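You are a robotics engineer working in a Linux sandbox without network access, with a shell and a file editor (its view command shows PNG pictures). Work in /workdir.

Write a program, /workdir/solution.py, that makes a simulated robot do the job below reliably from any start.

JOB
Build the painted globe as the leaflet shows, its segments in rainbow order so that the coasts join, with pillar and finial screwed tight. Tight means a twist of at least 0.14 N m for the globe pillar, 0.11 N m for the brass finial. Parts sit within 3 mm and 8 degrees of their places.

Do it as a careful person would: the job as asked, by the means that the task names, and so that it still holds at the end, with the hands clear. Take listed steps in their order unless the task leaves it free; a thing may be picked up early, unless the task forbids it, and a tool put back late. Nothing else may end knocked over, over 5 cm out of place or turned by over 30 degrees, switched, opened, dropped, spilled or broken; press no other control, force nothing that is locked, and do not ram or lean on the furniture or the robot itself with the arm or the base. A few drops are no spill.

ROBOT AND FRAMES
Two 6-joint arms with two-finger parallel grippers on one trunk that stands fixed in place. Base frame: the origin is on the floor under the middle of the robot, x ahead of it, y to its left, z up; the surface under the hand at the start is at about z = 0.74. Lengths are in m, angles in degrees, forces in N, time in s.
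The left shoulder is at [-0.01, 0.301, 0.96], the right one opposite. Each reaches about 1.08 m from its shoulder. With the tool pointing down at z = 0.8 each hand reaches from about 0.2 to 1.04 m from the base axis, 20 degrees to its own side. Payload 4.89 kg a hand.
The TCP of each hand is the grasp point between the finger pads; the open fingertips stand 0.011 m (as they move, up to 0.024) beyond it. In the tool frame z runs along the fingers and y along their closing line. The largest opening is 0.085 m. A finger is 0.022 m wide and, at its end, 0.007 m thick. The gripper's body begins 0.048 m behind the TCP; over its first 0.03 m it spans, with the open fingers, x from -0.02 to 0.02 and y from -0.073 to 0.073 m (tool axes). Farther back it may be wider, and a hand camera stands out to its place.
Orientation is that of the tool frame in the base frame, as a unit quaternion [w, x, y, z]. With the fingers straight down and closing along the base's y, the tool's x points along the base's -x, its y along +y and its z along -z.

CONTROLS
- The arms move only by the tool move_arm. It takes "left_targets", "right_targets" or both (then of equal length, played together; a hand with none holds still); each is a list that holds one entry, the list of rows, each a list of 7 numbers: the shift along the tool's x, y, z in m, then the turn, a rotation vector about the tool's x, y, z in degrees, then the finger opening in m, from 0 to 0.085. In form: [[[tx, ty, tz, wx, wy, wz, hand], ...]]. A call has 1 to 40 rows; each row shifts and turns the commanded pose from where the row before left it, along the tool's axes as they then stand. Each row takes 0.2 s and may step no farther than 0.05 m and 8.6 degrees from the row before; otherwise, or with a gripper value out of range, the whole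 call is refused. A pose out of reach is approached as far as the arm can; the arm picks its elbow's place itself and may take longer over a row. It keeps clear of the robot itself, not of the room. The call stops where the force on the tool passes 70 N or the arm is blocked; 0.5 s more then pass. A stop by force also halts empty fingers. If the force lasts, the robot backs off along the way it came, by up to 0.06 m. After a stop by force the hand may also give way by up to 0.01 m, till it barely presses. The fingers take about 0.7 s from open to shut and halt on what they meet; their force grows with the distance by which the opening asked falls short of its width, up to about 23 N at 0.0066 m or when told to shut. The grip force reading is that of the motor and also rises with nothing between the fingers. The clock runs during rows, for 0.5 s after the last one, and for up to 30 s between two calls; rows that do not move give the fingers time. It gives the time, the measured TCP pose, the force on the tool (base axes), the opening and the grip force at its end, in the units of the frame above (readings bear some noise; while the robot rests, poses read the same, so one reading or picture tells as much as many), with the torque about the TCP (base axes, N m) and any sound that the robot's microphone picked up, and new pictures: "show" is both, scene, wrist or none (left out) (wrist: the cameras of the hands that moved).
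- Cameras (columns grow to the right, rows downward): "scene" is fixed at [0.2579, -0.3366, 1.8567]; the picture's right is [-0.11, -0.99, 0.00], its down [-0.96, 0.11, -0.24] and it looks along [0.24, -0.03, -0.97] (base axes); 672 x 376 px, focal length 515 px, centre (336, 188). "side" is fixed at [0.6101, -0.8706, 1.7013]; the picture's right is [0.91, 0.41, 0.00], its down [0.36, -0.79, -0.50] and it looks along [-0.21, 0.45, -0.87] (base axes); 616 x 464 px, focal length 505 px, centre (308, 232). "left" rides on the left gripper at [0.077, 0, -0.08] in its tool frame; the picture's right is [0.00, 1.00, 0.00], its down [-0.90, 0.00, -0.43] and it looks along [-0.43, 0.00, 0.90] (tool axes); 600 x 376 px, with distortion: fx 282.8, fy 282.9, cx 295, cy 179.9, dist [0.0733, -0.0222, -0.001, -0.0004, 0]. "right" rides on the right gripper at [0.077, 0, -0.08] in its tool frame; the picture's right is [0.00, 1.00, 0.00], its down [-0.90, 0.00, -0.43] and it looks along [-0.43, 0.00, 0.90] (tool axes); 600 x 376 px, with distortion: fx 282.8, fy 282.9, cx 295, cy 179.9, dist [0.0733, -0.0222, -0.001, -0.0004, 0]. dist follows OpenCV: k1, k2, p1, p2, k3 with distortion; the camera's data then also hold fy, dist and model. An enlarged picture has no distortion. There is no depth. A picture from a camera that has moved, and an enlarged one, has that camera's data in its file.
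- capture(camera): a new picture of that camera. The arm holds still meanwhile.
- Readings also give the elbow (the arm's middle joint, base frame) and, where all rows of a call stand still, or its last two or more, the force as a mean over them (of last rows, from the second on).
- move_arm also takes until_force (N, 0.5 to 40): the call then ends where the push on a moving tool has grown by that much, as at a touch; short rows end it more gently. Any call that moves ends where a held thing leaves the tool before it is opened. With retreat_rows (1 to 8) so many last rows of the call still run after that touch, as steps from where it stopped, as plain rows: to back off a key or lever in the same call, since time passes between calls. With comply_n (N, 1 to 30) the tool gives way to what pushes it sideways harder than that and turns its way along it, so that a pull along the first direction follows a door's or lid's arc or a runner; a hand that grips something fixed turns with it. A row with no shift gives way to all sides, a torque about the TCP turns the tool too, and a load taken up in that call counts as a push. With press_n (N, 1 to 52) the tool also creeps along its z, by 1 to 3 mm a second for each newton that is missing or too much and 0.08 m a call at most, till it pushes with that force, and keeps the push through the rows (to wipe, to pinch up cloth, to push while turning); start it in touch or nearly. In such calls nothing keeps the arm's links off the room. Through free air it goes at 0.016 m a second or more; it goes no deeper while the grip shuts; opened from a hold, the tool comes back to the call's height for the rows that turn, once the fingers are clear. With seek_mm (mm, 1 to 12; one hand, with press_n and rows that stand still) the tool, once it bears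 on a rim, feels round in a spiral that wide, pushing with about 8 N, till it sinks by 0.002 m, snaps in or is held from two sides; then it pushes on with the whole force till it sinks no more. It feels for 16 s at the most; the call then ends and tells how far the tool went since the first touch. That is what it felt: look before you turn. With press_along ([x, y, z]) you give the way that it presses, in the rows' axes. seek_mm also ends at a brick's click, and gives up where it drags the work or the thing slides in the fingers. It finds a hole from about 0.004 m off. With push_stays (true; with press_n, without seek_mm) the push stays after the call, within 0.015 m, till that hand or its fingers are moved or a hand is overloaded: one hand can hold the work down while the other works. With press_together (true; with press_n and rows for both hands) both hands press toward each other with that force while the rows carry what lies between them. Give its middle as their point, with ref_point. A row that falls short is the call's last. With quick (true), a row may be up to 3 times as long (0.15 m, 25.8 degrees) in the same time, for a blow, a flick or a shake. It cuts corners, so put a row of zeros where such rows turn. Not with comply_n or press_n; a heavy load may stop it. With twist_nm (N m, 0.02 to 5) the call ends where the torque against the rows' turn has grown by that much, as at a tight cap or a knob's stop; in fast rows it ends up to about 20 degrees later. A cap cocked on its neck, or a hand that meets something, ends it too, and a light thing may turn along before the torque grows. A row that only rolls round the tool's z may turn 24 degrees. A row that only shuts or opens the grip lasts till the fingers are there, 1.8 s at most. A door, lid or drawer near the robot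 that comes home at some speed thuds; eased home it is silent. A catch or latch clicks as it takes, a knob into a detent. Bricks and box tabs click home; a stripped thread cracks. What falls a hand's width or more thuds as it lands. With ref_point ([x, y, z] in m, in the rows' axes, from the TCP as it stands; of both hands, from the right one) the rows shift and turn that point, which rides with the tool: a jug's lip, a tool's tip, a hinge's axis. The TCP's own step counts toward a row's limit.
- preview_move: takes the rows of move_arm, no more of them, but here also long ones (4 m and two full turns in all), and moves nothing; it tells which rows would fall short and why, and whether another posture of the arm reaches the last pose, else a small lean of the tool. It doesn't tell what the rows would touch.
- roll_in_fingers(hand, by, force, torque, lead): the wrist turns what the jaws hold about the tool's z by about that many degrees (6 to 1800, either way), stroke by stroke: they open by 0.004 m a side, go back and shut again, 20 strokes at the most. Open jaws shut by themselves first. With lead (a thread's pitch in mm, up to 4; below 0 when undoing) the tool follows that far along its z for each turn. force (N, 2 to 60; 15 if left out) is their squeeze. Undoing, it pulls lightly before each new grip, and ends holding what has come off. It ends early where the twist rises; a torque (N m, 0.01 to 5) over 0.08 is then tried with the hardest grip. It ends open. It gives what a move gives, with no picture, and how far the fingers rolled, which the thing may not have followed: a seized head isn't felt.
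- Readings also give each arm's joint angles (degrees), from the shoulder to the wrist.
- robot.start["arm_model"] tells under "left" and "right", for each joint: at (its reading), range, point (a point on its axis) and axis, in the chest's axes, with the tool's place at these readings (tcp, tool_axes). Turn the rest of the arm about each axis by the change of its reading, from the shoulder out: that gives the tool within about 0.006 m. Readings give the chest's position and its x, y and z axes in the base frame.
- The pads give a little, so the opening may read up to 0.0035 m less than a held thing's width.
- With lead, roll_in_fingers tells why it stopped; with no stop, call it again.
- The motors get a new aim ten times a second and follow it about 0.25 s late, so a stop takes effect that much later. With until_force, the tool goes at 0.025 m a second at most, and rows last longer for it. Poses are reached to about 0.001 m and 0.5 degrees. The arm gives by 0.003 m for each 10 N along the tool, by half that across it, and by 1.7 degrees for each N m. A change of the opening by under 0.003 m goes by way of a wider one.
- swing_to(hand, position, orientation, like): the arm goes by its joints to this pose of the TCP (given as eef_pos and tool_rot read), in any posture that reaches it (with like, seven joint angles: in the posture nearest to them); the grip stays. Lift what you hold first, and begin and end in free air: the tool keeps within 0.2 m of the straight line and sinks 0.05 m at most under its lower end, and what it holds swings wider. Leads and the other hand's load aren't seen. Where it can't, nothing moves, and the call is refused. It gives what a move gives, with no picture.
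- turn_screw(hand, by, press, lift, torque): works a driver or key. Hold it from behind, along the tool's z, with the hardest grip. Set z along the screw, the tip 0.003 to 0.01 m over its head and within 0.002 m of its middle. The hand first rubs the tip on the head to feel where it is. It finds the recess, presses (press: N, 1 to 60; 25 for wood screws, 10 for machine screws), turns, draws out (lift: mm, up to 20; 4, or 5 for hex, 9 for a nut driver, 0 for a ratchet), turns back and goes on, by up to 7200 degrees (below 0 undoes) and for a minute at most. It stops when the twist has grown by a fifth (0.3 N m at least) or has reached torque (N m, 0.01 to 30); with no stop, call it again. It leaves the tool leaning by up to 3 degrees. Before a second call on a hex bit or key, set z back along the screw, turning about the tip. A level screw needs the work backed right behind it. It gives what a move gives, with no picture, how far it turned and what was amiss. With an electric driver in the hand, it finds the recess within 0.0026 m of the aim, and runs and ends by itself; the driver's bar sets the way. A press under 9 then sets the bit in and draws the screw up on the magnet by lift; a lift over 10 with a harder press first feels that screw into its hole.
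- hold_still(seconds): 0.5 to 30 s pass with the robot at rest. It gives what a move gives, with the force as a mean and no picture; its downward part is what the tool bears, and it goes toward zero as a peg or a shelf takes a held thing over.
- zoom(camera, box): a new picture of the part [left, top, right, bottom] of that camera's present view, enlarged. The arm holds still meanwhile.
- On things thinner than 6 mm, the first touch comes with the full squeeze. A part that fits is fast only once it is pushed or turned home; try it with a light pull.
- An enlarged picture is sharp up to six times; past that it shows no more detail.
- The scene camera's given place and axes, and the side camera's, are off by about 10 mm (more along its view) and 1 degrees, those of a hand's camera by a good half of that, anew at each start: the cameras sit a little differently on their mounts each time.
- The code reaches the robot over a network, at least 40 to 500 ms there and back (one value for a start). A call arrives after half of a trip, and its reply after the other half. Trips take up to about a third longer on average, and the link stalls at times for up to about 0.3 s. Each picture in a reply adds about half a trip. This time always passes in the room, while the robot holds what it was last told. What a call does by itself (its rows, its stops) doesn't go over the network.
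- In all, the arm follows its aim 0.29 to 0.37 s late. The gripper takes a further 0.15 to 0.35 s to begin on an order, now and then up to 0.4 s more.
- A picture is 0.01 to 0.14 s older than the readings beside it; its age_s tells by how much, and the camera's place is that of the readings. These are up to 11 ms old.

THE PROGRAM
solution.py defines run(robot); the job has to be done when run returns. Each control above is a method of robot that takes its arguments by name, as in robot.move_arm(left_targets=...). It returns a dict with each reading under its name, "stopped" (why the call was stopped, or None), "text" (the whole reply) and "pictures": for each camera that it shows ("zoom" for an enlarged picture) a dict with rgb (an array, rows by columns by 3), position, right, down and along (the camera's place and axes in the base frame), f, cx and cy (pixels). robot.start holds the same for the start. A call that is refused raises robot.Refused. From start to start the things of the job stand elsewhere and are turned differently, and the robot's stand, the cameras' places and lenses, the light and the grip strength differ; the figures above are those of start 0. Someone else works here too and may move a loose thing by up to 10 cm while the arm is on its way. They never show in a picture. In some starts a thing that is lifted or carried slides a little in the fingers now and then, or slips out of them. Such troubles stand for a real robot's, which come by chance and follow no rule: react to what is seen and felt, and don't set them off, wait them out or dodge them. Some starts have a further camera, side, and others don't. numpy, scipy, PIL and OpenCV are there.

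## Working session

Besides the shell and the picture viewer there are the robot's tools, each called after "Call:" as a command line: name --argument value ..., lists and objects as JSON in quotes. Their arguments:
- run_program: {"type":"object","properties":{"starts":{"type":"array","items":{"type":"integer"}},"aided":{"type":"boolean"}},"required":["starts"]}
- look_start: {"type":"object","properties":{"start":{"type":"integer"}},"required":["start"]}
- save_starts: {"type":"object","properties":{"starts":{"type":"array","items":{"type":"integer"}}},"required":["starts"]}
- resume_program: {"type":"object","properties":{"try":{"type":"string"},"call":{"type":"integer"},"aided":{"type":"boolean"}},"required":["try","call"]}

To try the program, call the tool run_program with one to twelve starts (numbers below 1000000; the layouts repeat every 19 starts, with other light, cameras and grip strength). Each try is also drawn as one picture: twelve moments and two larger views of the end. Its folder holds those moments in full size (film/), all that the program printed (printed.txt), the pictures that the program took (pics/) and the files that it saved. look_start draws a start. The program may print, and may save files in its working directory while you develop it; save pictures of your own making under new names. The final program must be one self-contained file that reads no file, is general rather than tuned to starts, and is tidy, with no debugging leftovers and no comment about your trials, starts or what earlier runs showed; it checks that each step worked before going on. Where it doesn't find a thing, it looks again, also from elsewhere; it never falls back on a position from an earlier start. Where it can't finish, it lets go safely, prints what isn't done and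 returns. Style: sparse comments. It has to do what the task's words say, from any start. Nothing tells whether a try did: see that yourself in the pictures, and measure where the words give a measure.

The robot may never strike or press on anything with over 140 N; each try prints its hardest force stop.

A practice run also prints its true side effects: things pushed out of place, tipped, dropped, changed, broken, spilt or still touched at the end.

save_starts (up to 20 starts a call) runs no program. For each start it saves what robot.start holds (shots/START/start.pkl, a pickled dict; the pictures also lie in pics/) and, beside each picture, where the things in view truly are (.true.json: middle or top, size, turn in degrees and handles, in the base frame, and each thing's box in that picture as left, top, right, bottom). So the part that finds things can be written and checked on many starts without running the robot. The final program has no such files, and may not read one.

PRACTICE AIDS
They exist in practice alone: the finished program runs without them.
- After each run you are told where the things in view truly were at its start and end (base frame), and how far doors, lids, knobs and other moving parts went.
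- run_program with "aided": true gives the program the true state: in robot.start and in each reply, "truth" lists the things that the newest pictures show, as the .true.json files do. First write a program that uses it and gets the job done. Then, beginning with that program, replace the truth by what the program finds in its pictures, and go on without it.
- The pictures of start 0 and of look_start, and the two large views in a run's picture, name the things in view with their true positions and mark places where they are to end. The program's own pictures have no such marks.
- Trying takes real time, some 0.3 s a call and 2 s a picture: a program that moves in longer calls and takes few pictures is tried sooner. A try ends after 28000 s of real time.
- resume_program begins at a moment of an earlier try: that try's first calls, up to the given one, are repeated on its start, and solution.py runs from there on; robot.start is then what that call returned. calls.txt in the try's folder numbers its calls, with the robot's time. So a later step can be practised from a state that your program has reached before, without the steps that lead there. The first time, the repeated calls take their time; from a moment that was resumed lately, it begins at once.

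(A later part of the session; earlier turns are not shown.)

```bash
cd /workdir && ls && wc -l src/*.py && cat src/a_core.py src/b_shapes.py src/c_view.py
```

```text
pics
runs
shots
solution.py
src
start0
tools
v
    97 src/a_core.py
   252 src/b_shapes.py
   180 src/c_view.py
   121 src/d_room.py
   103 src/e_find.py
   152 src/g_arm.py
   177 src/h_plan.py
   592 src/m_build.py
    59 src/x1.py
     6 src/x2.py
    38 src/x_survey.py
    92 src/xlib.py
    28 src/y_dbg.py
  1897 total
"""Builds the painted globe: pillar, south cap, eight segments, north cap, finial."""
import functools
import itertools

import cv2
import numpy as np
from scipy import ndimage
from scipy.optimize import least_squares
from scipy.spatial.transform import Rotation

MM = 0.001
UP = np.array([0.0, 0.0, 1.0])
RAINBOW = ("red", "orange", "yellow", "green", "teal", "blue", "purple", "pink")


class Trouble(Exception):
    """A step did not work out."""


# ---------------------------------------------------------------- poses

def unit(v):
    return v / np.maximum(np.linalg.norm(v, axis=-1, keepdims=True), 1e-12)


def wrap(angle, period=360):
    return (angle + period / 2) % period - period / 2


def turn(vector):
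    return Rotation.from_rotvec(np.array(vector, float), degrees=True).as_matrix()


def turn_of(matrix):
    return Rotation.from_matrix(matrix).as_rotvec(degrees=True)


def rot_x(angle):
    return turn([angle, 0, 0])


def rot_y(angle):
    return turn([0, angle, 0])


def rot_z(angle):
    return turn([0, 0, angle])


def heading(v):
    return np.degrees(np.arctan2(v[1], v[0]))


def tool_down(yaw, pitch=0):
    return rot_z(yaw) @ rot_y(180 + pitch)


class Pose:
    def __init__(self, p=(0, 0, 0), R=np.eye(3)):
        self.p, self.R = np.array(p, float), np.array(R, float)

    def __matmul__(self, other):
        return Pose(self.p + self.R @ other.p, self.R @ other.R)

    def __call__(self, points):
        return np.asarray(points) @ self.R.T + self.p

    def local(self, points):
        return (points - self.p) @ self.R

    def inv(self):
        return Pose(-self.p @ self.R, self.R.T)

    def shifted(self, shift):
        return Pose(self.p + shift, self.R)

    def at_height(self, z):
        return Pose([*self.p[:2], z], self.R)

    def backed(self, distance):
        return self.shifted(-distance * self.R[:, 2])

    def turned(self, R, about):
        return Pose(about + R @ (self.p - about), R @ self.R)

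    def toward(self, other, share):
        return Pose(self.p + share * (other.p - self.p), self.R @ turn(share * turn_of(self.R.T @ other.R)))

    @property
    def yaw(self):
        return heading(self.R[:, 0])

    @property
    def tilt(self):
        return np.degrees(np.arccos(np.clip(self.R[2, 2], -1, 1)))


# ---------------------------------------------------------------- shapes
# Each part has its origin in its bottom plane, on the axis of the cylinder by which it is held.

def along(corners, step):
    """Evenly spread points on a polyline, and the line's direction at each."""
    corners = np.array(corners, float)
    legs = np.diff(corners, axis=0)
    ends = np.r_[0, np.cumsum(np.linalg.norm(legs, axis=1))]
    count = max(1, round(ends[-1] / step))
    at = (np.arange(count) + 0.5) * ends[-1] / count
    leg = np.searchsorted(ends, at) - 1
    return corners[leg] + unit(legs[leg]) * (at - ends[leg])[:, None], unit(legs[leg])


def arc(radius, z, start=0, end=360):
    a = np.radians(np.linspace(start, end, 91))
    return np.c_[radius * np.cos(a), radius * np.sin(a), np.full(len(a), z)]


def stacked(pairs):
    return tuple(np.concatenate(column) for column in zip(*pairs))


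def box_distance(points, half):
    q = np.abs(points) - half
    return np.linalg.norm(np.maximum(q, 0), axis=-1) + np.minimum(q.max(axis=-1), 0)


class Turned:
    """A body of revolution. Profile rows are (radius, height, paint up to the next row), in mm."""
    period = 0
    CELL, BORDER = 0.25 * MM, 6 * MM

    def __init__(self, profile, rims, handle=None, step=2 * MM):
        self.profile = np.array([row[:2] for row in profile]) * MM
        self.radius, self.height = self.profile.max(axis=0)
        self.middle = UP * self.height / 2
        self.bound = np.hypot(self.radius, self.height / 2)
        self.handle = handle and np.array(handle) * MM
        self.creases = stacked(along(arc(r * MM, z * MM), step) for r, z in rims)
        self.meridian = along(self.profile, step / 2)
        self.skin = self._skin([row[2] for row in profile[:-1]])
        self.hull = np.vstack([self.creases[0][::3], self.skin[0][::3]])
        self.field = self._field()

    def _skin(self, paints):
        rings = 2 * np.pi * (self.profile[1:, 0] + self.profile[:-1, 0]) / 2
        areas = rings * np.linalg.norm(np.diff(self.profile, axis=0), axis=1)
        share = (np.arange(300) + 0.5) / 300 * areas.sum()
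        band = np.searchsorted(np.cumsum(areas), share)
        t = 1 - (np.cumsum(areas)[band] - share) / areas[band]
        a, b = self.profile[band], self.profile[band + 1]
        (r, z), (dr, dz) = (a + t[:, None] * (b - a)).T, unit(b - a).T
        c, s = np.cos(2.39996 * np.arange(300)), np.sin(2.39996 * np.arange(300))
        return np.c_[r * c, r * s, z], np.c_[dz * c, dz * s, -dr], np.array(paints, dtype="U8")[band]

    def _field(self):
        r, z = np.meshgrid(np.arange(0, self.radius + self.BORDER, self.CELL),
                           np.arange(-self.BORDER, self.height + self.BORDER, self.CELL), indexing="ij")
        nearest, inside = np.full(r.shape, np.inf), np.zeros(r.shape, bool)
        for (r0, z0), (dr, dz) in zip(self.profile, np.diff(self.profile, axis=0)):
            t = np.clip(((r - r0) * dr + (z - z0) * dz) / (dr * dr + dz * dz), 0, 1)
            nearest = np.minimum(nearest, np.hypot(r - r0 - t * dr, z - z0 - t * dz))
            if dz:
                inside ^= ((z0 > z) != (z0 + dz > z)) & (r < r0 + (z - z0) * dr / dz)
        return np.where(inside, -nearest, nearest)

    def distance(self, points):
        at = np.stack([np.hypot(points[..., 0], points[..., 1]), points[..., 2] + self.BORDER], -1) / self.CELL
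        within = np.clip(at, 0, np.array(self.field.shape) - 1)
        cell = np.rint(within).astype(int)
        return self.field[cell[..., 0], cell[..., 1]] + np.linalg.norm(at - within, axis=-1) * self.CELL

    def outline(self, eye):
        """Points of the edges seen from the eye, each with the direction across its edge."""
        points, tangents = self.creases
        found = [(points, unit(np.cross(tangents, points - eye)))]
        (r, z), (dr, dz) = self.meridian[0].T, self.meridian[1].T
        cosine = (r * dz + dr * (eye[2] - z)) / (dz * np.hypot(eye[0], eye[1]) + 1e-12)
        ok = (np.abs(cosine) < 1) & (dz > 0)
        for side in (-1, 1):
            a = np.arctan2(eye[1], eye[0]) + side * np.arccos(cosine[ok])
            found.append((np.c_[r[ok] * np.cos(a), r[ok] * np.sin(a), z[ok]],
                          np.c_[dz[ok] * np.cos(a), dz[ok] * np.sin(a), -dr[ok]]))
        return stacked(found)


def dome(centre, radii, side, paint):
    return [(r, centre + side * np.sqrt(70 ** 2 - r * r), paint) for r in np.linspace(*radii, 9)[:-1]]


class SouthCap(Turned):
    period = 45
    KEY_MIDDLE, KEY_HALF = np.array([31, 0, 26.5]) * MM, np.array([8, 2.5, 4.5]) * MM

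    def __init__(self):
        super().__init__([(0, 0, "grey"), *dome(67, (20.3, 36), -1, "grey"), *dome(67, (36, 53.6), -1, "sea"),
                          (53.6, 22, "wood"), (9, 22, "wood"), (9, 106, "wood"), (0, 106)],
                         [(53.6, 22), (9, 106), (4.3, 106)], handle=(9, 91, 106))
        (x, _, z), (dx, dy, dz) = self.KEY_MIDDLE, self.KEY_HALF
        lines = [along([(x + i * dx, j * dy, h) for i, j in ((1, 1), (1, -1), (-1, -1), (-1, 1), (1, 1))], 2 * MM)
                 for h in (z - dz, z + dz - 1.5 * MM)]
        self.creases = stacked([self.creases] + [(p @ rot_z(45 * k), t @ rot_z(45 * k))
                                                 for k in range(8) for p, t in lines])

    def distance(self, points):
        r = np.hypot(points[..., 0], points[..., 1])
        a = wrap(np.arctan2(points[..., 1], points[..., 0]), np.pi / 4)
        folded = np.stack([r * np.cos(a), r * np.sin(a), points[..., 2]], -1)
        return np.minimum(super().distance(points), box_distance(folded - self.KEY_MIDDLE, self.KEY_HALF))


class Segment:
    """An eighth of a spherical belt, with a knob on top; x points away from the globe's axis."""
    period = 360
    SPHERE, EQUATOR, TOP, INNER, KNOB_OUT, GAP = np.array([69.35, 45.1, 85, 9.1, 29.2, 0.13]) * MM
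    KNOB = 5.4

    def __init__(self):
        r = self.KNOB
        self.knob = Turned([(0, 84, "own"), (r, 84, "own"), (r, 99, "own"), (r - 1, 100, "own"), (0, 100)],
                           [(r, 85), (r - 0.5, 99.5)], step=1.5 * MM)
        self.handle, self.height = np.array([r, 85, 100]) * MM, 100 * MM
        self.middle, self.bound = np.array([10.4, 0, 50]) * MM, 60 * MM
        self.axis = np.array([-self.KNOB_OUT, 0, 0])
        self.centre = self.axis + UP * self.EQUATOR
        self.flank = rot_z(112.5)[:, 0]
        heights = np.linspace(0, self.TOP, 30)
        lines = [[self._outer(z, s) for s in np.linspace(-1, 1, 15)] for z in (0, self.TOP)]
        lines += [[self._outer(z, -1), self._inner(z, -1), self._inner(z, 1), self._outer(z, 1)]
                  for z in (1.5 * MM, self.TOP)]
        lines += [[edge(z, side) for z in heights] for side in (-1, 1) for edge in (self._inner, self._outer)]
        self.creases = stacked(along(line, 2 * MM) for line in lines)
        self.skin = self._skin()
        self.hull = np.vstack([self.creases[0][::3], self.skin[0][::3], self.knob.creases[0][::4]])

    def _inner(self, z, side):
        return self.axis + [self.INNER, side * (-self.GAP - self.flank[0] * self.INNER) / self.flank[1], z]

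    def _outer(self, z, side):
        r = np.sqrt(self.SPHERE ** 2 - (z - self.EQUATOR) ** 2)
        a = side * (np.pi / 8 - self.GAP / r)
        return self.axis + [r * np.cos(a), r * np.sin(a), z]

    def _skin(self):
        rows = []
        for z in np.linspace(3 * MM, self.TOP - 3 * MM, 9):
            for s in np.linspace(-0.88, 0.88, 6):
                rows.append((self._outer(z, s), unit(self._outer(z, s) - self.centre), "map"))
            for side, t in itertools.product((-1, 1), np.linspace(0.04, 0.95, 6)):
                rows.append(((1 - t) * self._inner(z, side) + t * self._outer(z, side),
                             self.flank * [1, side, 1], "wood"))
        for count, t in enumerate(np.linspace(0.08, 0.93, 6), 1):
            for s in np.linspace(-1, 1, 2 * count + 1)[1::2]:
                for z, normal, paint in ((0, -UP, "wood"), (self.TOP, UP, "own")):
                    rows.append(((1 - t) * self._inner(z, s) + t * self._outer(z, s), normal, paint))
        for k in range(12):
            rows.append((UP * (91 + k / 2) * MM, rot_z(150 * k)[:, 0], "own"))
        return tuple(np.array(column) for column in zip(*rows))

    def distance(self, points):
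        q = points - self.axis
        x, y, z = q[..., 0], np.abs(q[..., 1]), q[..., 2]
        outward = np.maximum(np.linalg.norm(points - self.centre, axis=-1) - self.SPHERE, self.INNER - x)
        flank = self.flank[0] * x + self.flank[1] * y + self.GAP
        body = np.maximum(np.maximum(outward, flank), np.maximum(-z, z - self.TOP))
        return np.minimum(body, self.knob.distance(points))

    def outline(self, eye):
        points, tangents = self.creases
        sight = eye - self.centre
        share = self.SPHERE / np.linalg.norm(sight)
        u = unit(np.cross(sight, [0.1, 0.2, 1]))
        a = np.linspace(0, 2 * np.pi, 220, endpoint=False)[:, None]
        normals = share * unit(sight) + np.sqrt(1 - share ** 2) * (np.cos(a) * u + np.sin(a) * np.cross(unit(sight), u))
        limb = self.centre + self.SPHERE * normals
        on_body = self.distance(limb) < 0.01 * MM
        return stacked([(points, unit(np.cross(tangents, points - eye))), (limb[on_body], normals[on_body]),
                        self.knob.outline(eye)])


class Group:
    """Parts that are joined, seen as one shape."""

    def __init__(self, members):
        self.members, self.middle = members, np.zeros(3)
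        self.hull = np.vstack([pose(shape.hull) for shape, pose in members])

    def outline(self, eye):
        return stacked((pose(points), across @ pose.R.T)
                       for shape, pose in self.members for points, across in [shape.outline(pose.local(eye))])


FOOT = Turned([(0, 0, "walnut"), (60, 0, "walnut"), (60, 10, "walnut"), (48, 15, "walnut"), (30, 22, "walnut"),
               (3.8, 22, "grey"), (3.8, 33, "grey"), (3, 34, "grey"), (0, 34)],
              [(60, 0), (60, 10), (30, 22), (3, 34)])
PILLAR = Turned([(0, 0, "walnut"), (21, 0, "walnut"), (21, 6, "walnut"), (14, 13, "walnut"), (14, 31, "walnut"),
                 (18, 37, "walnut"), (18, 40, "walnut"), (4, 40, "grey"), (4, 190, "grey"), (3, 190, "grey"),
                 (3, 199.3, "grey"), (2.3, 200, "grey"), (0, 200)],
                [(21, 0), (21, 6), (18, 40), (2.3, 200)], handle=(4, 45, 190))
SOUTH = SouthCap()
SEGMENT = Segment()
NORTH = Turned([(0, 0, "wood"), *dome(-40, (57.4, 36), 1, "sea"), *dome(-40, (36, 12), 1, "grey"),
                (12, 29, "walnut"), (12, 43, "walnut"), (0, 43)],
               [(57.4, 0), (36, 20), (12, 29), (12, 43), (4.3, 43)], handle=(12, 29, 43))
FINIAL = Turned([(r, z, "brass") for r, z in ((0, 0), (9, 0), (9, 2), (12, 3), (12, 14), (4, 20), (5, 22), (5, 24),
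                                              (4, 26), (2.5, 27.4), (0, 28))],
                [(12, 3), (12, 14)], handle=(12, 1.5, 14), step=1.2 * MM)
SHAPES = dict(foot=FOOT, pillar=PILLAR, south=SOUTH, north=NORTH, finial=FINIAL, **dict.fromkeys(RAINBOW, SEGMENT))
# Where each part sits in the finished globe, in the leaflet's order.
SEATS = dict(foot=Pose(), pillar=Pose(UP * 22 * MM), south=Pose(UP * 62 * MM),
             **{name: Pose(UP * 84 * MM, rot_z(45 * k)) @ Pose(-SEGMENT.axis) for k, name in enumerate(RAINBOW)},
             north=Pose(UP * 169 * MM), finial=Pose(UP * 212 * MM))


# ---------------------------------------------------------------- the hand

CAMERA = Pose([0.077, 0, -0.08], rot_y(-25.47) @ rot_z(90))
PICTURE, LENS_CENTRE, FOCAL = np.array([600, 376]), np.array([295, 180]), 287
WIDE = 0.085


def finger_reach(opening):
    return -0.035 + np.sqrt(0.059 ** 2 - (opening / 2 - 0.0057) ** 2)


def finger_blocks(opening):
    """The links of both fingers, each as its eight corners in the tool frame."""
    y, t = opening / 2 / MM, finger_reach(opening) / MM
    links = [(11, (y, y + 7.5, t), (y, y + 7.5, t - 38)),
             (7.5, (y + 7, y + 13.5, t - 6.5), (y + 7, y + 13.5, t - 38)),
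             (15, (y + 2, y + 15, t - 38), (y + 2, y + 15, t - 56)),
             (15, (y + 15, y + 31, t - 43), (y + 15, y + 33, t - 57)),
             (19, (0.8 * y + 3, 0.8 * y + 16, t - 60), (7, 20, -82)),
             (16, (y + 19, y + 33, t - 52), (50 + y / 6, 63 + y / 6, t - 94))]
    return [np.array([[[(x, side * across, end[2]) for x in (-half, half)] for across in end[:2]] for end in ends]) * MM
            for half, *ends in links for side in (-1, 1)]


@functools.cache
def hand_shell(opening):
    """Balls that cover the hand with a margin: centres in the tool frame, and radii."""
    balls = []
    for index, block in enumerate(finger_blocks(opening)):
        counts = [int(np.linalg.norm(np.diff(block, axis=axis), axis=-1).max() / (8 * MM)) + 2 for axis in range(3)]
        points = ndimage.zoom(block, (*np.divide(counts, 2), 1), order=1, mode="nearest").reshape(-1, 3)
        balls += [(*point / MM, 0.8 if index < 4 else 3) for point in points]
    balls += [(0, y, -70, 26) for y in (-25, 0, 25)] + [(0, 0, z, 50) for z in range(-110, -280, -20)]
    balls += [(-40, 0, -95, 29), (-40, 0, -112, 29), (82, 0, -100, 36), (52, 0, -125, 20)]
    return np.array(balls)[:, :3] * MM, np.array(balls)[:, 3] * MM


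# ---------------------------------------------------------------- pictures

# Hue and saturation, each with its spread, in light that makes the table grey.
PAINTS = dict(red=(3, 5, 0.6, 0.1), orange=(26, 3, 0.73, 0.1), yellow=(47.5, 2.5, 0.66, 0.12),
              green=(106, 14, 0.45, 0.11), teal=(176, 7, 0.57, 0.13), blue=(223, 6, 0.55, 0.12),
              purple=(266, 11, 0.46, 0.11), pink=(338, 9, 0.35, 0.08), sea=(202.5, 6, 0.43, 0.11),
              wood=(35, 3.5, 0.33, 0.085), walnut=(18, 5, 0.35, 0.1), brass=(39, 2.7, 0.7, 0.12),
              grey=(0, 1e6, 0.02, 0.055))


def paint_tables():
    hue, saturation = np.meshgrid(np.arange(361), np.linspace(0, 1, 51), indexing="ij")
    odds = {name: np.exp(-0.5 * ((wrap(hue - h) / dh) ** 2 + ((saturation - s) / ds) ** 2))
            for name, (h, dh, s, ds) in PAINTS.items()}
    return {name: (255 * table / (sum(odds.values()) + 0.001)).astype(np.uint8) for name, table in odds.items()}


class View:
    """An undistorted picture of a hand camera."""
    TABLES = paint_tables()

    def __init__(self, picture, mount, light, opening):
        axes = Rotation.from_matrix(np.c_[picture["right"], picture["down"], picture["along"]]).as_matrix()
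        self.nominal = Pose(picture["position"], axes)
        self.tool = self.nominal @ CAMERA.inv()
        self.rgb = np.ascontiguousarray(picture["rgb"])
        self.tone = np.sqrt(cv2.GaussianBlur(self.rgb.astype(np.float32), (0, 0), 0.8) + 8)
        self.f, self.centre = picture["f"], np.array([picture["cx"], picture["cy"]]) - 0.5
        self.opening = opening
        self.adjust(mount, light)

    def adjust(self, mount, light):
        self.pose = self.nominal @ mount
        balanced = (np.maximum(self.tone ** 2 - 8, 0) / light).astype(np.float32)
        hue, saturation, value = cv2.split(cv2.cvtColor(balanced, cv2.COLOR_RGB2HSV))
        self.shades = np.rint(hue).astype(np.int16), np.rint(50 * saturation).astype(np.int16)
        self.lit, self.paints = value > np.where(saturation < 0.2, 0.48, 0.2) * np.percentile(value, 70), {}
        free = np.zeros(self.rgb.shape[:2], np.uint8)
        free[1:-1, 1:-1] = 1
        for block in finger_blocks(self.opening):
            corners = block.reshape(-1, 3)
            corners = corners + 1.5 * MM * np.sign(corners - corners.mean(axis=0))
            cv2.fillConvexPoly(free, cv2.convexHull(self.project(self.tool(corners)).astype(np.int32)), 0)
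        self.free = free.astype(bool)

    def paint(self, *names):
        """How likely each pixel has one of these paints, from 0 to 255."""
        if names not in self.paints:
            self.paints[names] = sum(self.TABLES[name] for name in names)[self.shades] * (self.lit & self.free)
        return self.paints[names]

    def project(self, points):
        q = self.pose.local(points)
        return self.centre + self.f * q[..., :2] / np.maximum(q[..., 2:], 0.005)

    def cells(self, points):
        """Row and column of each point; what lies outside falls on the picture's border."""
        at = np.clip(self.project(points) + 0.5, 0, np.array(self.free.shape[::-1]) - 1).astype(np.int32)
        return at[..., 1], at[..., 0]

    def sample(self, points):
        at = self.project(points).astype(np.float32)
        return cv2.remap(self.tone, at[..., 0], at[..., 1], cv2.INTER_LINEAR, borderMode=cv2.BORDER_REPLICATE)


def calibrate(views):
    """The camera's true seat on its mount, and the points that the views have in common."""
    sift, matcher = cv2.SIFT_create(1500, contrastThreshold=0.015), cv2.BFMatcher()
    features = []
    for view in views:
        mask = cv2.erode(view.free.astype(np.uint8), np.ones((15, 15), np.uint8))
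        keys, marks = sift.detectAndCompute(cv2.cvtColor(view.rgb, cv2.COLOR_RGB2GRAY), mask)
        at = (np.array([key.pt for key in keys]).reshape(-1, 2) - 0.25 - view.centre) / view.f
        features.append((np.c_[at, np.ones(len(at))], marks))
    pairs = np.array([(i, j, *features[i][0][best.queryIdx], *features[j][0][best.trainIdx])
                      for i, j in itertools.combinations(range(len(views)), 2)
                      if min(len(features[i][0]), len(features[j][0])) > 5
                      for best, second in matcher.knnMatch(features[i][1], features[j][1], k=2)
                      if best.distance < 0.7 * second.distance]).reshape(-1, 8)
    axes, places = np.array([v.nominal.R for v in views]), np.array([v.nominal.p for v in views])
    focal = np.array([v.f for v in views])

    def meet(x, rows):
        i, j = rows[:, :2].astype(int).T
        R, p = axes @ turn(x[3:]), places + axes @ x[:3] * MM
        a, b = np.einsum("nij,nj->ni", R[i], rows[:, 2:5]), np.einsum("nij,nj->ni", R[j], rows[:, 5:])
        normal, base = np.cross(a, b), p[j] - p[i]
        size = (normal ** 2).sum(1) + 1e-12
        s, t = (np.cross(base, b) * normal).sum(1) / size, (np.cross(base, a) * normal).sum(1) / size
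        miss = (base * normal).sum(1) / np.sqrt(size) / (np.hypot(s / focal[i], t / focal[j]) + 1e-9)
        return miss, (np.minimum(s, t) > 0.1) & (np.maximum(s, t) < 1) & (size > 0.02), p[i] + a * s[:, None]

    x = np.zeros(6)
    for limit in (20, 8, 3, 1, 0.7):
        miss, sound, points = meet(x, pairs)
        good = sound & (np.abs(miss) < limit)
        if good.sum() < 60:
            raise Trouble("the hand camera could not be calibrated")
        x = least_squares(lambda y: meet(y, pairs[good])[0], x, loss="cauchy", f_scale=limit / 3).x
    return Pose(x[:3] * MM, turn(x[3:])), points[good]


def light_colour(views, ground):
    colours = np.vstack([view.rgb[view.cells(ground)][view.free[view.cells(ground)]] for view in views]) + 1.0
    return np.median(colours / colours[:, 1:2], axis=0)


# ---------------------------------------------------------------- fitting a shape's edges to pictures

def unhidden(points, eye, bodies):
    sight = unit(eye - points)
    clear = np.ones(len(points), bool)
    for shape, pose in bodies:
        to_middle = pose(shape.middle) - points
        nearest = (to_middle * sight).sum(1)
        rows = np.flatnonzero(clear & (nearest > -shape.bound)
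                              & ((to_middle ** 2).sum(1) - nearest ** 2 < shape.bound ** 2))
        start, way = pose.local(points[rows]), sight[rows] @ pose.R
        t = np.maximum(nearest[rows] - shape.bound, 1.5 * MM)
        for _ in range(16 if len(rows) else 0):
            gap = shape.distance(start + way * t[:, None])
            clear[rows[gap < -0.2 * MM]] = False
            t = t + np.maximum(gap, 0.8 * MM) + 0.7 * MM
    return clear


def find_edges(view, shape, pose, others, reach):
    """For each visible point of the outline, the picture's edges within reach across it."""
    eye = view.pose.p
    local, across = shape.outline(pose.local(eye))
    keep = view.free[view.cells(pose(local))]
    own = [(member, pose @ seat) for member, seat in shape.members] if isinstance(shape, Group) else [(shape, pose)]
    keep[keep] = unhidden(pose(local[keep]), eye, [*own, *others])
    if keep.sum() < 5:
        return None
    local, points, across = local[keep], pose(local[keep]), across[keep] @ pose.R.T
    pixel = np.linalg.norm(points - eye, axis=1) / view.f
    count = int(np.clip(reach / np.median(pixel), 3, 45)) + 2
    steps = np.arange(-count, count + 1)
    line = points[:, None] + (across * pixel[:, None])[:, None] * steps[:, None]
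    sideways = (np.cross(across, unit(points - eye)) * pixel[:, None])[:, None]
    tone = sum(view.sample(line + k * sideways) for k in (-1.5, 0, 1.5)) / 3
    change = tone[:, 2:] - tone[:, :-2]
    grey = change.mean(axis=2)
    slope = np.sqrt(grey ** 2 + 3 * ((change - grey[..., None]) ** 2).sum(axis=2))
    before, here, after = slope[:, :-2], slope[:, 1:-1], slope[:, 2:]
    peak = np.where((here > before) & (here >= after) & (here > 0.12) & view.free[view.cells(line[:, 2:-2])], here, 0)
    best = np.argsort(-peak, axis=1)[:, :4]
    fine = steps[2:-2] + np.clip((after - before) / (2 * (2 * here - before - after) + 1e-9), -0.5, 0.5)
    strength = np.take_along_axis(peak, best, 1)
    level = (points * across).sum(1)[:, None] + np.take_along_axis(fine, best, 1) * pixel[:, None]
    return local, across, level, strength / (strength + 0.35), pixel


def fit_edges(shape, guess, views, slack, frame=None, others=(), reach=6 * MM):
    """Moves the guess until its outline lies on the pictures' edges; gives the pose and the share that does.

    slack says how far it may be off along and about the frame's axes, in mm and degrees."""
    frame = frame or Pose(guess(shape.middle))
    slack = np.array(slack, float) * np.repeat([MM, np.pi / 180], 3)
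    x, pose, support = np.zeros(6), guess, 0.0
    for width in np.geomspace(reach / 2, 0.25 * MM, 2 + int(np.log2(reach / MM + 1) + 0.5)):
        found = [edges for view in views if (edges := find_edges(view, shape, pose, others, 2.5 * width))]
        if not found:
            return guess, 0.0
        local, across, level, strength, pixel = stacked(found)
        blur = np.maximum(width, 0.8 * pixel)[:, None]
        for _ in range(8):
            points = pose(local)
            miss = level - (points * across).sum(1)[:, None]
            weight = strength * np.exp(-0.5 * (miss / blur) ** 2)
            support = np.mean((weight / (strength + 0.05)).max(axis=1) > 0.3)
            weight = weight / (weight.sum(axis=1, keepdims=True) + 0.25) / (3 * blur) ** 2
            normal = across @ frame.R
            J = np.c_[normal, np.cross(frame.local(points) - x[:3] * slack[:3], normal)] * slack
            x += np.linalg.solve(J.T * weight.sum(1) @ J + np.eye(6), J.T @ (weight * miss).sum(1) - x)
            pose = frame @ Pose((x * slack)[:3], turn(np.degrees((x * slack)[3:]))) @ frame.inv() @ guess
    return pose, support
```

```bash
cd /workdir && cat src/d_room.py src/e_find.py
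```

```text
# ---------------------------------------------------------------- what stands on the table

def plane_grid(low, high, step, z):
    x, y = np.meshgrid(np.arange(low[0], high[0], step), np.arange(low[1], high[1], step), indexing="ij")
    return np.stack([x, y, np.full(x.shape, z)], -1)


class Leaflet:
    """A sheet that leans back on a stand; x runs from the middle of its bottom edge to the back."""
    WIDTH, HEIGHT, DEPTH, SLOPE = 0.42, 0.265, 0.195, np.tan(np.radians(30))

    def __init__(self):
        top, side = np.array([self.SLOPE, 0, 1]) * self.HEIGHT, np.array([0, self.WIDTH / 2, 0])
        self.creases = along([top - side, -side, side, top + side], 8 * MM)
        self.middle, self.bound = top / 2, 0.0

    def outline(self, eye):
        points, tangents = self.creases
        return points, unit(np.cross(tangents, points - eye))

    def distance(self, points):
        x, y, z = np.moveaxis(points, -1, 0)
        section = np.maximum.reduce([0.87 * (z * self.SLOPE - x), x + 0.15 * z - self.DEPTH, z - self.HEIGHT])
        beside = np.abs(y) - self.WIDTH / 2
        return np.where((section > 0) & (beside > 0), np.hypot(section, beside), np.maximum(section, beside))

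    def hides(self, eye, points):
        normal = np.array([1, 0, -self.SLOPE])
        share = eye @ normal / ((eye - points) @ normal + 1e-12)
        hit = eye + share[..., None] * (points - eye)
        return (share > 0) & (share < 1.02) & (np.abs(hit[..., 1]) < self.WIDTH / 2) & (hit[..., 2] < self.HEIGHT)

    def find(self, views, points, table):
        """Leaflets show as sloping planes among the points, and are then placed by their edges."""
        points = points[(points[:, 2] > table + 0.015) & (points[:, 2] < table + self.HEIGHT)] - UP * table
        random, found = np.random.default_rng(0), []
        while len(points) > 10:
            best = np.zeros(len(points), bool)
            for seed, yaw in zip(random.choice(points, 3000), random.uniform(-60, 60, 3000)):
                x, y, z = ((points - seed) @ rot_z(yaw)).T
                on = (np.abs(x - z * self.SLOPE) < 3 * MM) & (np.abs(y - random.uniform(-0.2, 0.2)) < self.WIDTH / 2)
                if on.sum() > best.sum() and np.mean(points[on, 2] > 0.11) > 0.2:
                    best, R = on, rot_z(yaw)
            if best.sum() < 10:
                break
            x, y, z = (points[best] @ R).T
            low, high = np.percentile(y, [5, 95])
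            guesses = [Pose(R @ [np.median(x - z * self.SLOPE), middle, table], R)
                       for middle in np.arange(high - self.WIDTH / 2, low + self.WIDTH / 2 + 0.02, 0.02)]
            pose, support = max((fit_edges(self, guess, views, [4, 20, 0, 0, 1, 2], reach=0.014) for guess in guesses),
                                key=lambda fit: fit[1])
            note('leaflet', best.sum(), len(guesses), round(support, 2), pose([.099, 0, 0])[:2] * 1000, round(pose.yaw, 1))  # DBG
            sure = [pose] if support > 0.5 else [guesses[0], guesses[-1]] if best.sum() > 40 else []
            points = points[~best & (self.distance(pose.local(points + UP * table)) > (0.02 if sure else -1))]
            found += sure
        return found


LEAFLET = Leaflet()


class Room:
    LOW, HIGH, CELL = np.array([0.22, -0.95]), np.array([1.0, 0.5]), 5 * MM

    def __init__(self, table, views, leaflets):
        self.table, self.leaflets = table, leaflets
        self.parts = {}
        self.ground = plane_grid(self.LOW, self.HIGH, self.CELL, table + 5 * MM)
        self.clutter = np.zeros(self.ground.shape[:2])
        grey = (self.vote(views, self.ground, "grey") > 0.6) | (self.distance(self.ground, table=False) < 0)
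        gains = [np.cumsum(grey.mean(axis) - 0.35) for axis in (1, 0)]
        self.top, self.bare = np.zeros((2, *grey.shape), bool)
        self.top[tuple(slice(gain[:len(gain) // 2].argmin(), gain.argmax() + 1) for gain in gains)] = True

    def cells(self, points):
        cell = np.rint((points[..., :2] - self.LOW) / self.CELL).astype(int).clip(0, np.array(self.clutter.shape) - 1)
        return cell[..., 0], cell[..., 1]

    def bodies(self, *without):
        return [(SHAPES[name], pose) for name, pose in self.parts.items() if name not in without]

    def in_sight(self, eye, points):
        hidden = [LEAFLET.hides(pose.local(eye), pose.local(points)) for pose in self.leaflets]
        return ~np.any([np.zeros(points.shape[:-1], bool), *hidden], axis=0)

    def vote(self, views, points, *paints):
        """The share of the views that show these paints at each point."""
        votes, count = 0.0, 0.5
        for view in views:
            cells = view.cells(points)
            seen = view.free[cells] & self.in_sight(view.pose.p, points)
            votes, count = votes + seen * view.paint(*paints)[cells] / 255, count + seen
        return votes / count

    def map_ground(self, views):
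        """Marks where the table is bare, and guesses the height of the low things that aren't parts."""
        under = np.min([self.distance(self.ground + UP * z, table=False) for z in (0, 0.02, 0.04)], axis=0) < 7 * MM
        covered = ndimage.binary_opening((self.vote(views, self.ground, "grey") < 0.3) & ~under, np.ones((2, 2)))
        wood = covered & (self.vote(views, self.ground, "wood") > 0.4)
        handles = covered & ndimage.binary_opening(self.vote(views, self.ground, "walnut") > 0.7)
        self.clutter = self.top * np.select([handles, ndimage.binary_erosion(wood, iterations=4), wood, covered],
                                            [0.11, 0.019, 0.01, 0.017])
        self.bare = ndimage.binary_erosion(self.top, iterations=10) & ~covered

    def distance(self, points, without=(), table=True, within=0.08):
        """From each point to the nearest thing, where that is less than within."""
        flat = points.reshape(-1, 3)
        nearest = flat[:, 2] - self.table if table else np.ones(len(flat))
        for pose in self.leaflets:
            nearest = np.minimum(nearest, LEAFLET.distance(pose.local(flat)) - 4 * MM)
        for shape, pose in self.bodies(*without):
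            offset = flat - pose(shape.middle)
            near = np.flatnonzero(np.einsum("ij,ij->i", offset, offset) < (shape.bound + within) ** 2)
            if len(near):
                nearest[near] = np.minimum(nearest[near], shape.distance(pose.local(flat[near])))
        return np.minimum(nearest, within).reshape(points.shape[:-1])

    def above_clutter(self, points):
        return points[..., 2] - self.table - self.clutter[self.cells(points)]


# ---------------------------------------------------------------- finding a part

class Finder:
    """Tries a part in the ways it can rest, wherever its telling paint shows, and keeps what looks most like it."""
    # Telling paint, where on the part that is (mm), and the tilt and roll of each way to rest.
    TRAITS = {FOOT: ("walnut", (0, 0, 20), [(0, 0)]),
              PILLAR: ("walnut", (0, 0, 25), [(0, 0), (95, 0)]),
              SOUTH: ("wood", (0, 0, 30), [(0, 0), (35, 0), (118, 0)]),
              NORTH: ("sea", (47, 0, 11), [(0, 0), (140, 0)]),
              FINIAL: ("brass", (0, 0, 12), [(0, 0), (90, 0)]),
              SEGMENT: ("own", (5, 0, 88), [(0, 0), *itertools.product((90, 62), (0, -112.5, 112.5))])}

    def __init__(self, name, room, views):
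        self.name, self.shape, self.room, self.views = name, SHAPES[name], room, views
        paint, mark, self.rests = self.TRAITS[self.shape]
        self.paint, self.mark = self.paints_of(paint), np.array(mark) * MM
        self.unexplained = [view.free.astype(np.uint8) for view in views]
        for view, mask in zip(views, self.unexplained):
            for shape, pose in room.bodies(name, "pillar"):
                cv2.fillConvexPoly(mask, cv2.convexHull(view.project(pose(shape.hull)).astype(np.int32)), 0)
        self.random = np.random.default_rng(0)

    def paints_of(self, paint):
        return {"own": (self.name,), "map": (self.name, "sea")}.get(paint, (paint,))

    def likeness(self, R, p, every=1):
        """For many poses at once, how well the pictures show each face of the part in its paint."""
        points, normals, paints = (column[::every] for column in self.shape.skin)
        match, weight = np.zeros((2, len(p), len(points)))
        middles = p + R @ self.shape.middle
        for view, unexplained in zip(self.views, self.unexplained):
            at, size = view.project(middles), np.array(view.free.shape[::-1])
            rows = np.flatnonzero((np.abs(at / size - 0.5) < 0.55).all(1) & self.room.in_sight(view.pose.p, middles))
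            sight = np.einsum("ni,nij->nj", unit(view.pose.p - middles[rows]), R[rows])
            cells = view.cells(points @ R[rows].transpose(0, 2, 1) + p[rows, None])
            facing = np.maximum(sight @ normals.T - 0.1, 0) * unexplained[cells]
            weight[rows] += facing
            for paint in set(paints):
                on = np.flatnonzero(paints == paint)
                shown = view.paint(*self.paints_of(paint))[cells[0][:, on], cells[1][:, on]]
                match[rows[:, None], on] += facing[:, on] * shown / 255
        telling = paints == self.TRAITS[self.shape][0]
        return ((match.sum(1) / (weight.sum(1) + 12 / every)) ** 0.7
                * (match[:, telling].sum(1) / (weight[:, telling].sum(1) + 2 / every)) ** 0.3)

    def resting_height(self, R):
        return self.room.table - (R[:, 2] @ self.shape.hull.T).min(axis=1)

    def rough_poses(self, tilt, roll, low, high):
        R = np.array([rot_z(yaw) @ rot_y(tilt) @ rot_z(roll) for yaw in range(0, 360, 20)])
        spots = plane_grid(low, high, 7 * MM, self.resting_height(R)[0] + R[0, 2] @ self.mark)
        votes = self.room.vote(self.views, spots, *self.paint)
        votes *= ndimage.binary_dilation(self.room.top, iterations=10)[self.room.cells(spots)]
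        votes *= self.room.distance(spots, [self.name], table=False) > 3 * MM
        peaks = votes > np.maximum(0.7 * ndimage.maximum_filter(votes, 5), 0.04)
        spots = spots[peaks][np.argsort(-votes[peaks])]
        if self.shape.period != 360 and not tilt and not self.mark[0]:
            R = R[:1]
        spots = spots[:6000 // len(R)]
        R, spots = np.tile(R, (len(spots), 1, 1)), np.repeat(spots, len(R), axis=0)
        p = spots - R @ self.mark
        middles, found = p + R @ self.shape.middle, []
        scores = self.likeness(R, p, 5) * (self.room.distance(middles, [self.name], table=False) > 5 * MM)
        scores *= ndimage.binary_dilation(self.room.top, iterations=4)[self.room.cells(middles)]
        while len(found) < 4 and scores.max(initial=0) > 0.25:
            best = scores.argmax()
            found.append((scores[best], Pose(p[best], R[best])))
            scores[np.linalg.norm(middles - middles[best], axis=1) < self.shape.bound / 2] = 0
        return found

    def climb(self, pose):
        wobble = np.array([1, 1, 1] if pose.tilt > 1 else [0, 0, 1])
        for scale in np.geomspace(1, 0.25, 8):
            noise = self.random.normal(size=(60, 2, 3)) * scale
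            R = turn(noise[:, 0] * 12 * wobble) @ pose.R
            p = pose(self.shape.middle) + noise[:, 1] * 5 * MM - R @ self.shape.middle
            p[:, 2] = np.clip(p[:, 2], self.resting_height(R) - MM, self.resting_height(R) + 19 * MM)
            best = np.argsort(-self.likeness(R, p, 2))[:6]
            pose = Pose(p[best].mean(axis=0), Rotation.from_matrix(R[best]).mean().as_matrix())
        return pose

    def fit(self, pose, reach=8 * MM):
        views = [view for view in self.views if self.room.in_sight(view.pose.p, pose(self.shape.middle))]
        lean = 8 if pose.tilt > 3 else 1.5
        slack = [6, 6, 6, lean, lean, 10 if self.shape.period else 0]
        return max((fit_edges(self.shape, pose @ Pose(R=rot_z(yaw)), views, slack, pose @ Pose(self.shape.middle),
                              self.room.bodies(self.name), reach)
                    for yaw in ((0, 15, -15) if self.shape is SOUTH else (0,))), key=lambda fit: fit[1])

    def sharpen(self, pose):
        """The pose fitted to the edges, and how convincing it is, from 0 to 1."""
        pose, support = self.fit(pose)
        return pose, self.likeness(pose.R[None], pose.p[None])[0] * support * (1 if pose.tilt < 4 else 0.92)

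    def search(self, low=Room.LOW, high=Room.HIGH):
        rough = sorted((found for rest in self.rests for found in self.rough_poses(*rest, low, high)),
                       key=lambda found: -found[0])
        poses = [self.climb(pose) for score, pose in rough[:8] if score > 0.75 * rough[0][0]]
        scores = [self.likeness(pose.R[None], pose.p[None])[0] for pose in poses]
        return sorted((self.sharpen(pose) for pose, score in zip(poses, scores) if score > 0.85 * max(scores)),
                      key=lambda found: -found[1])
```

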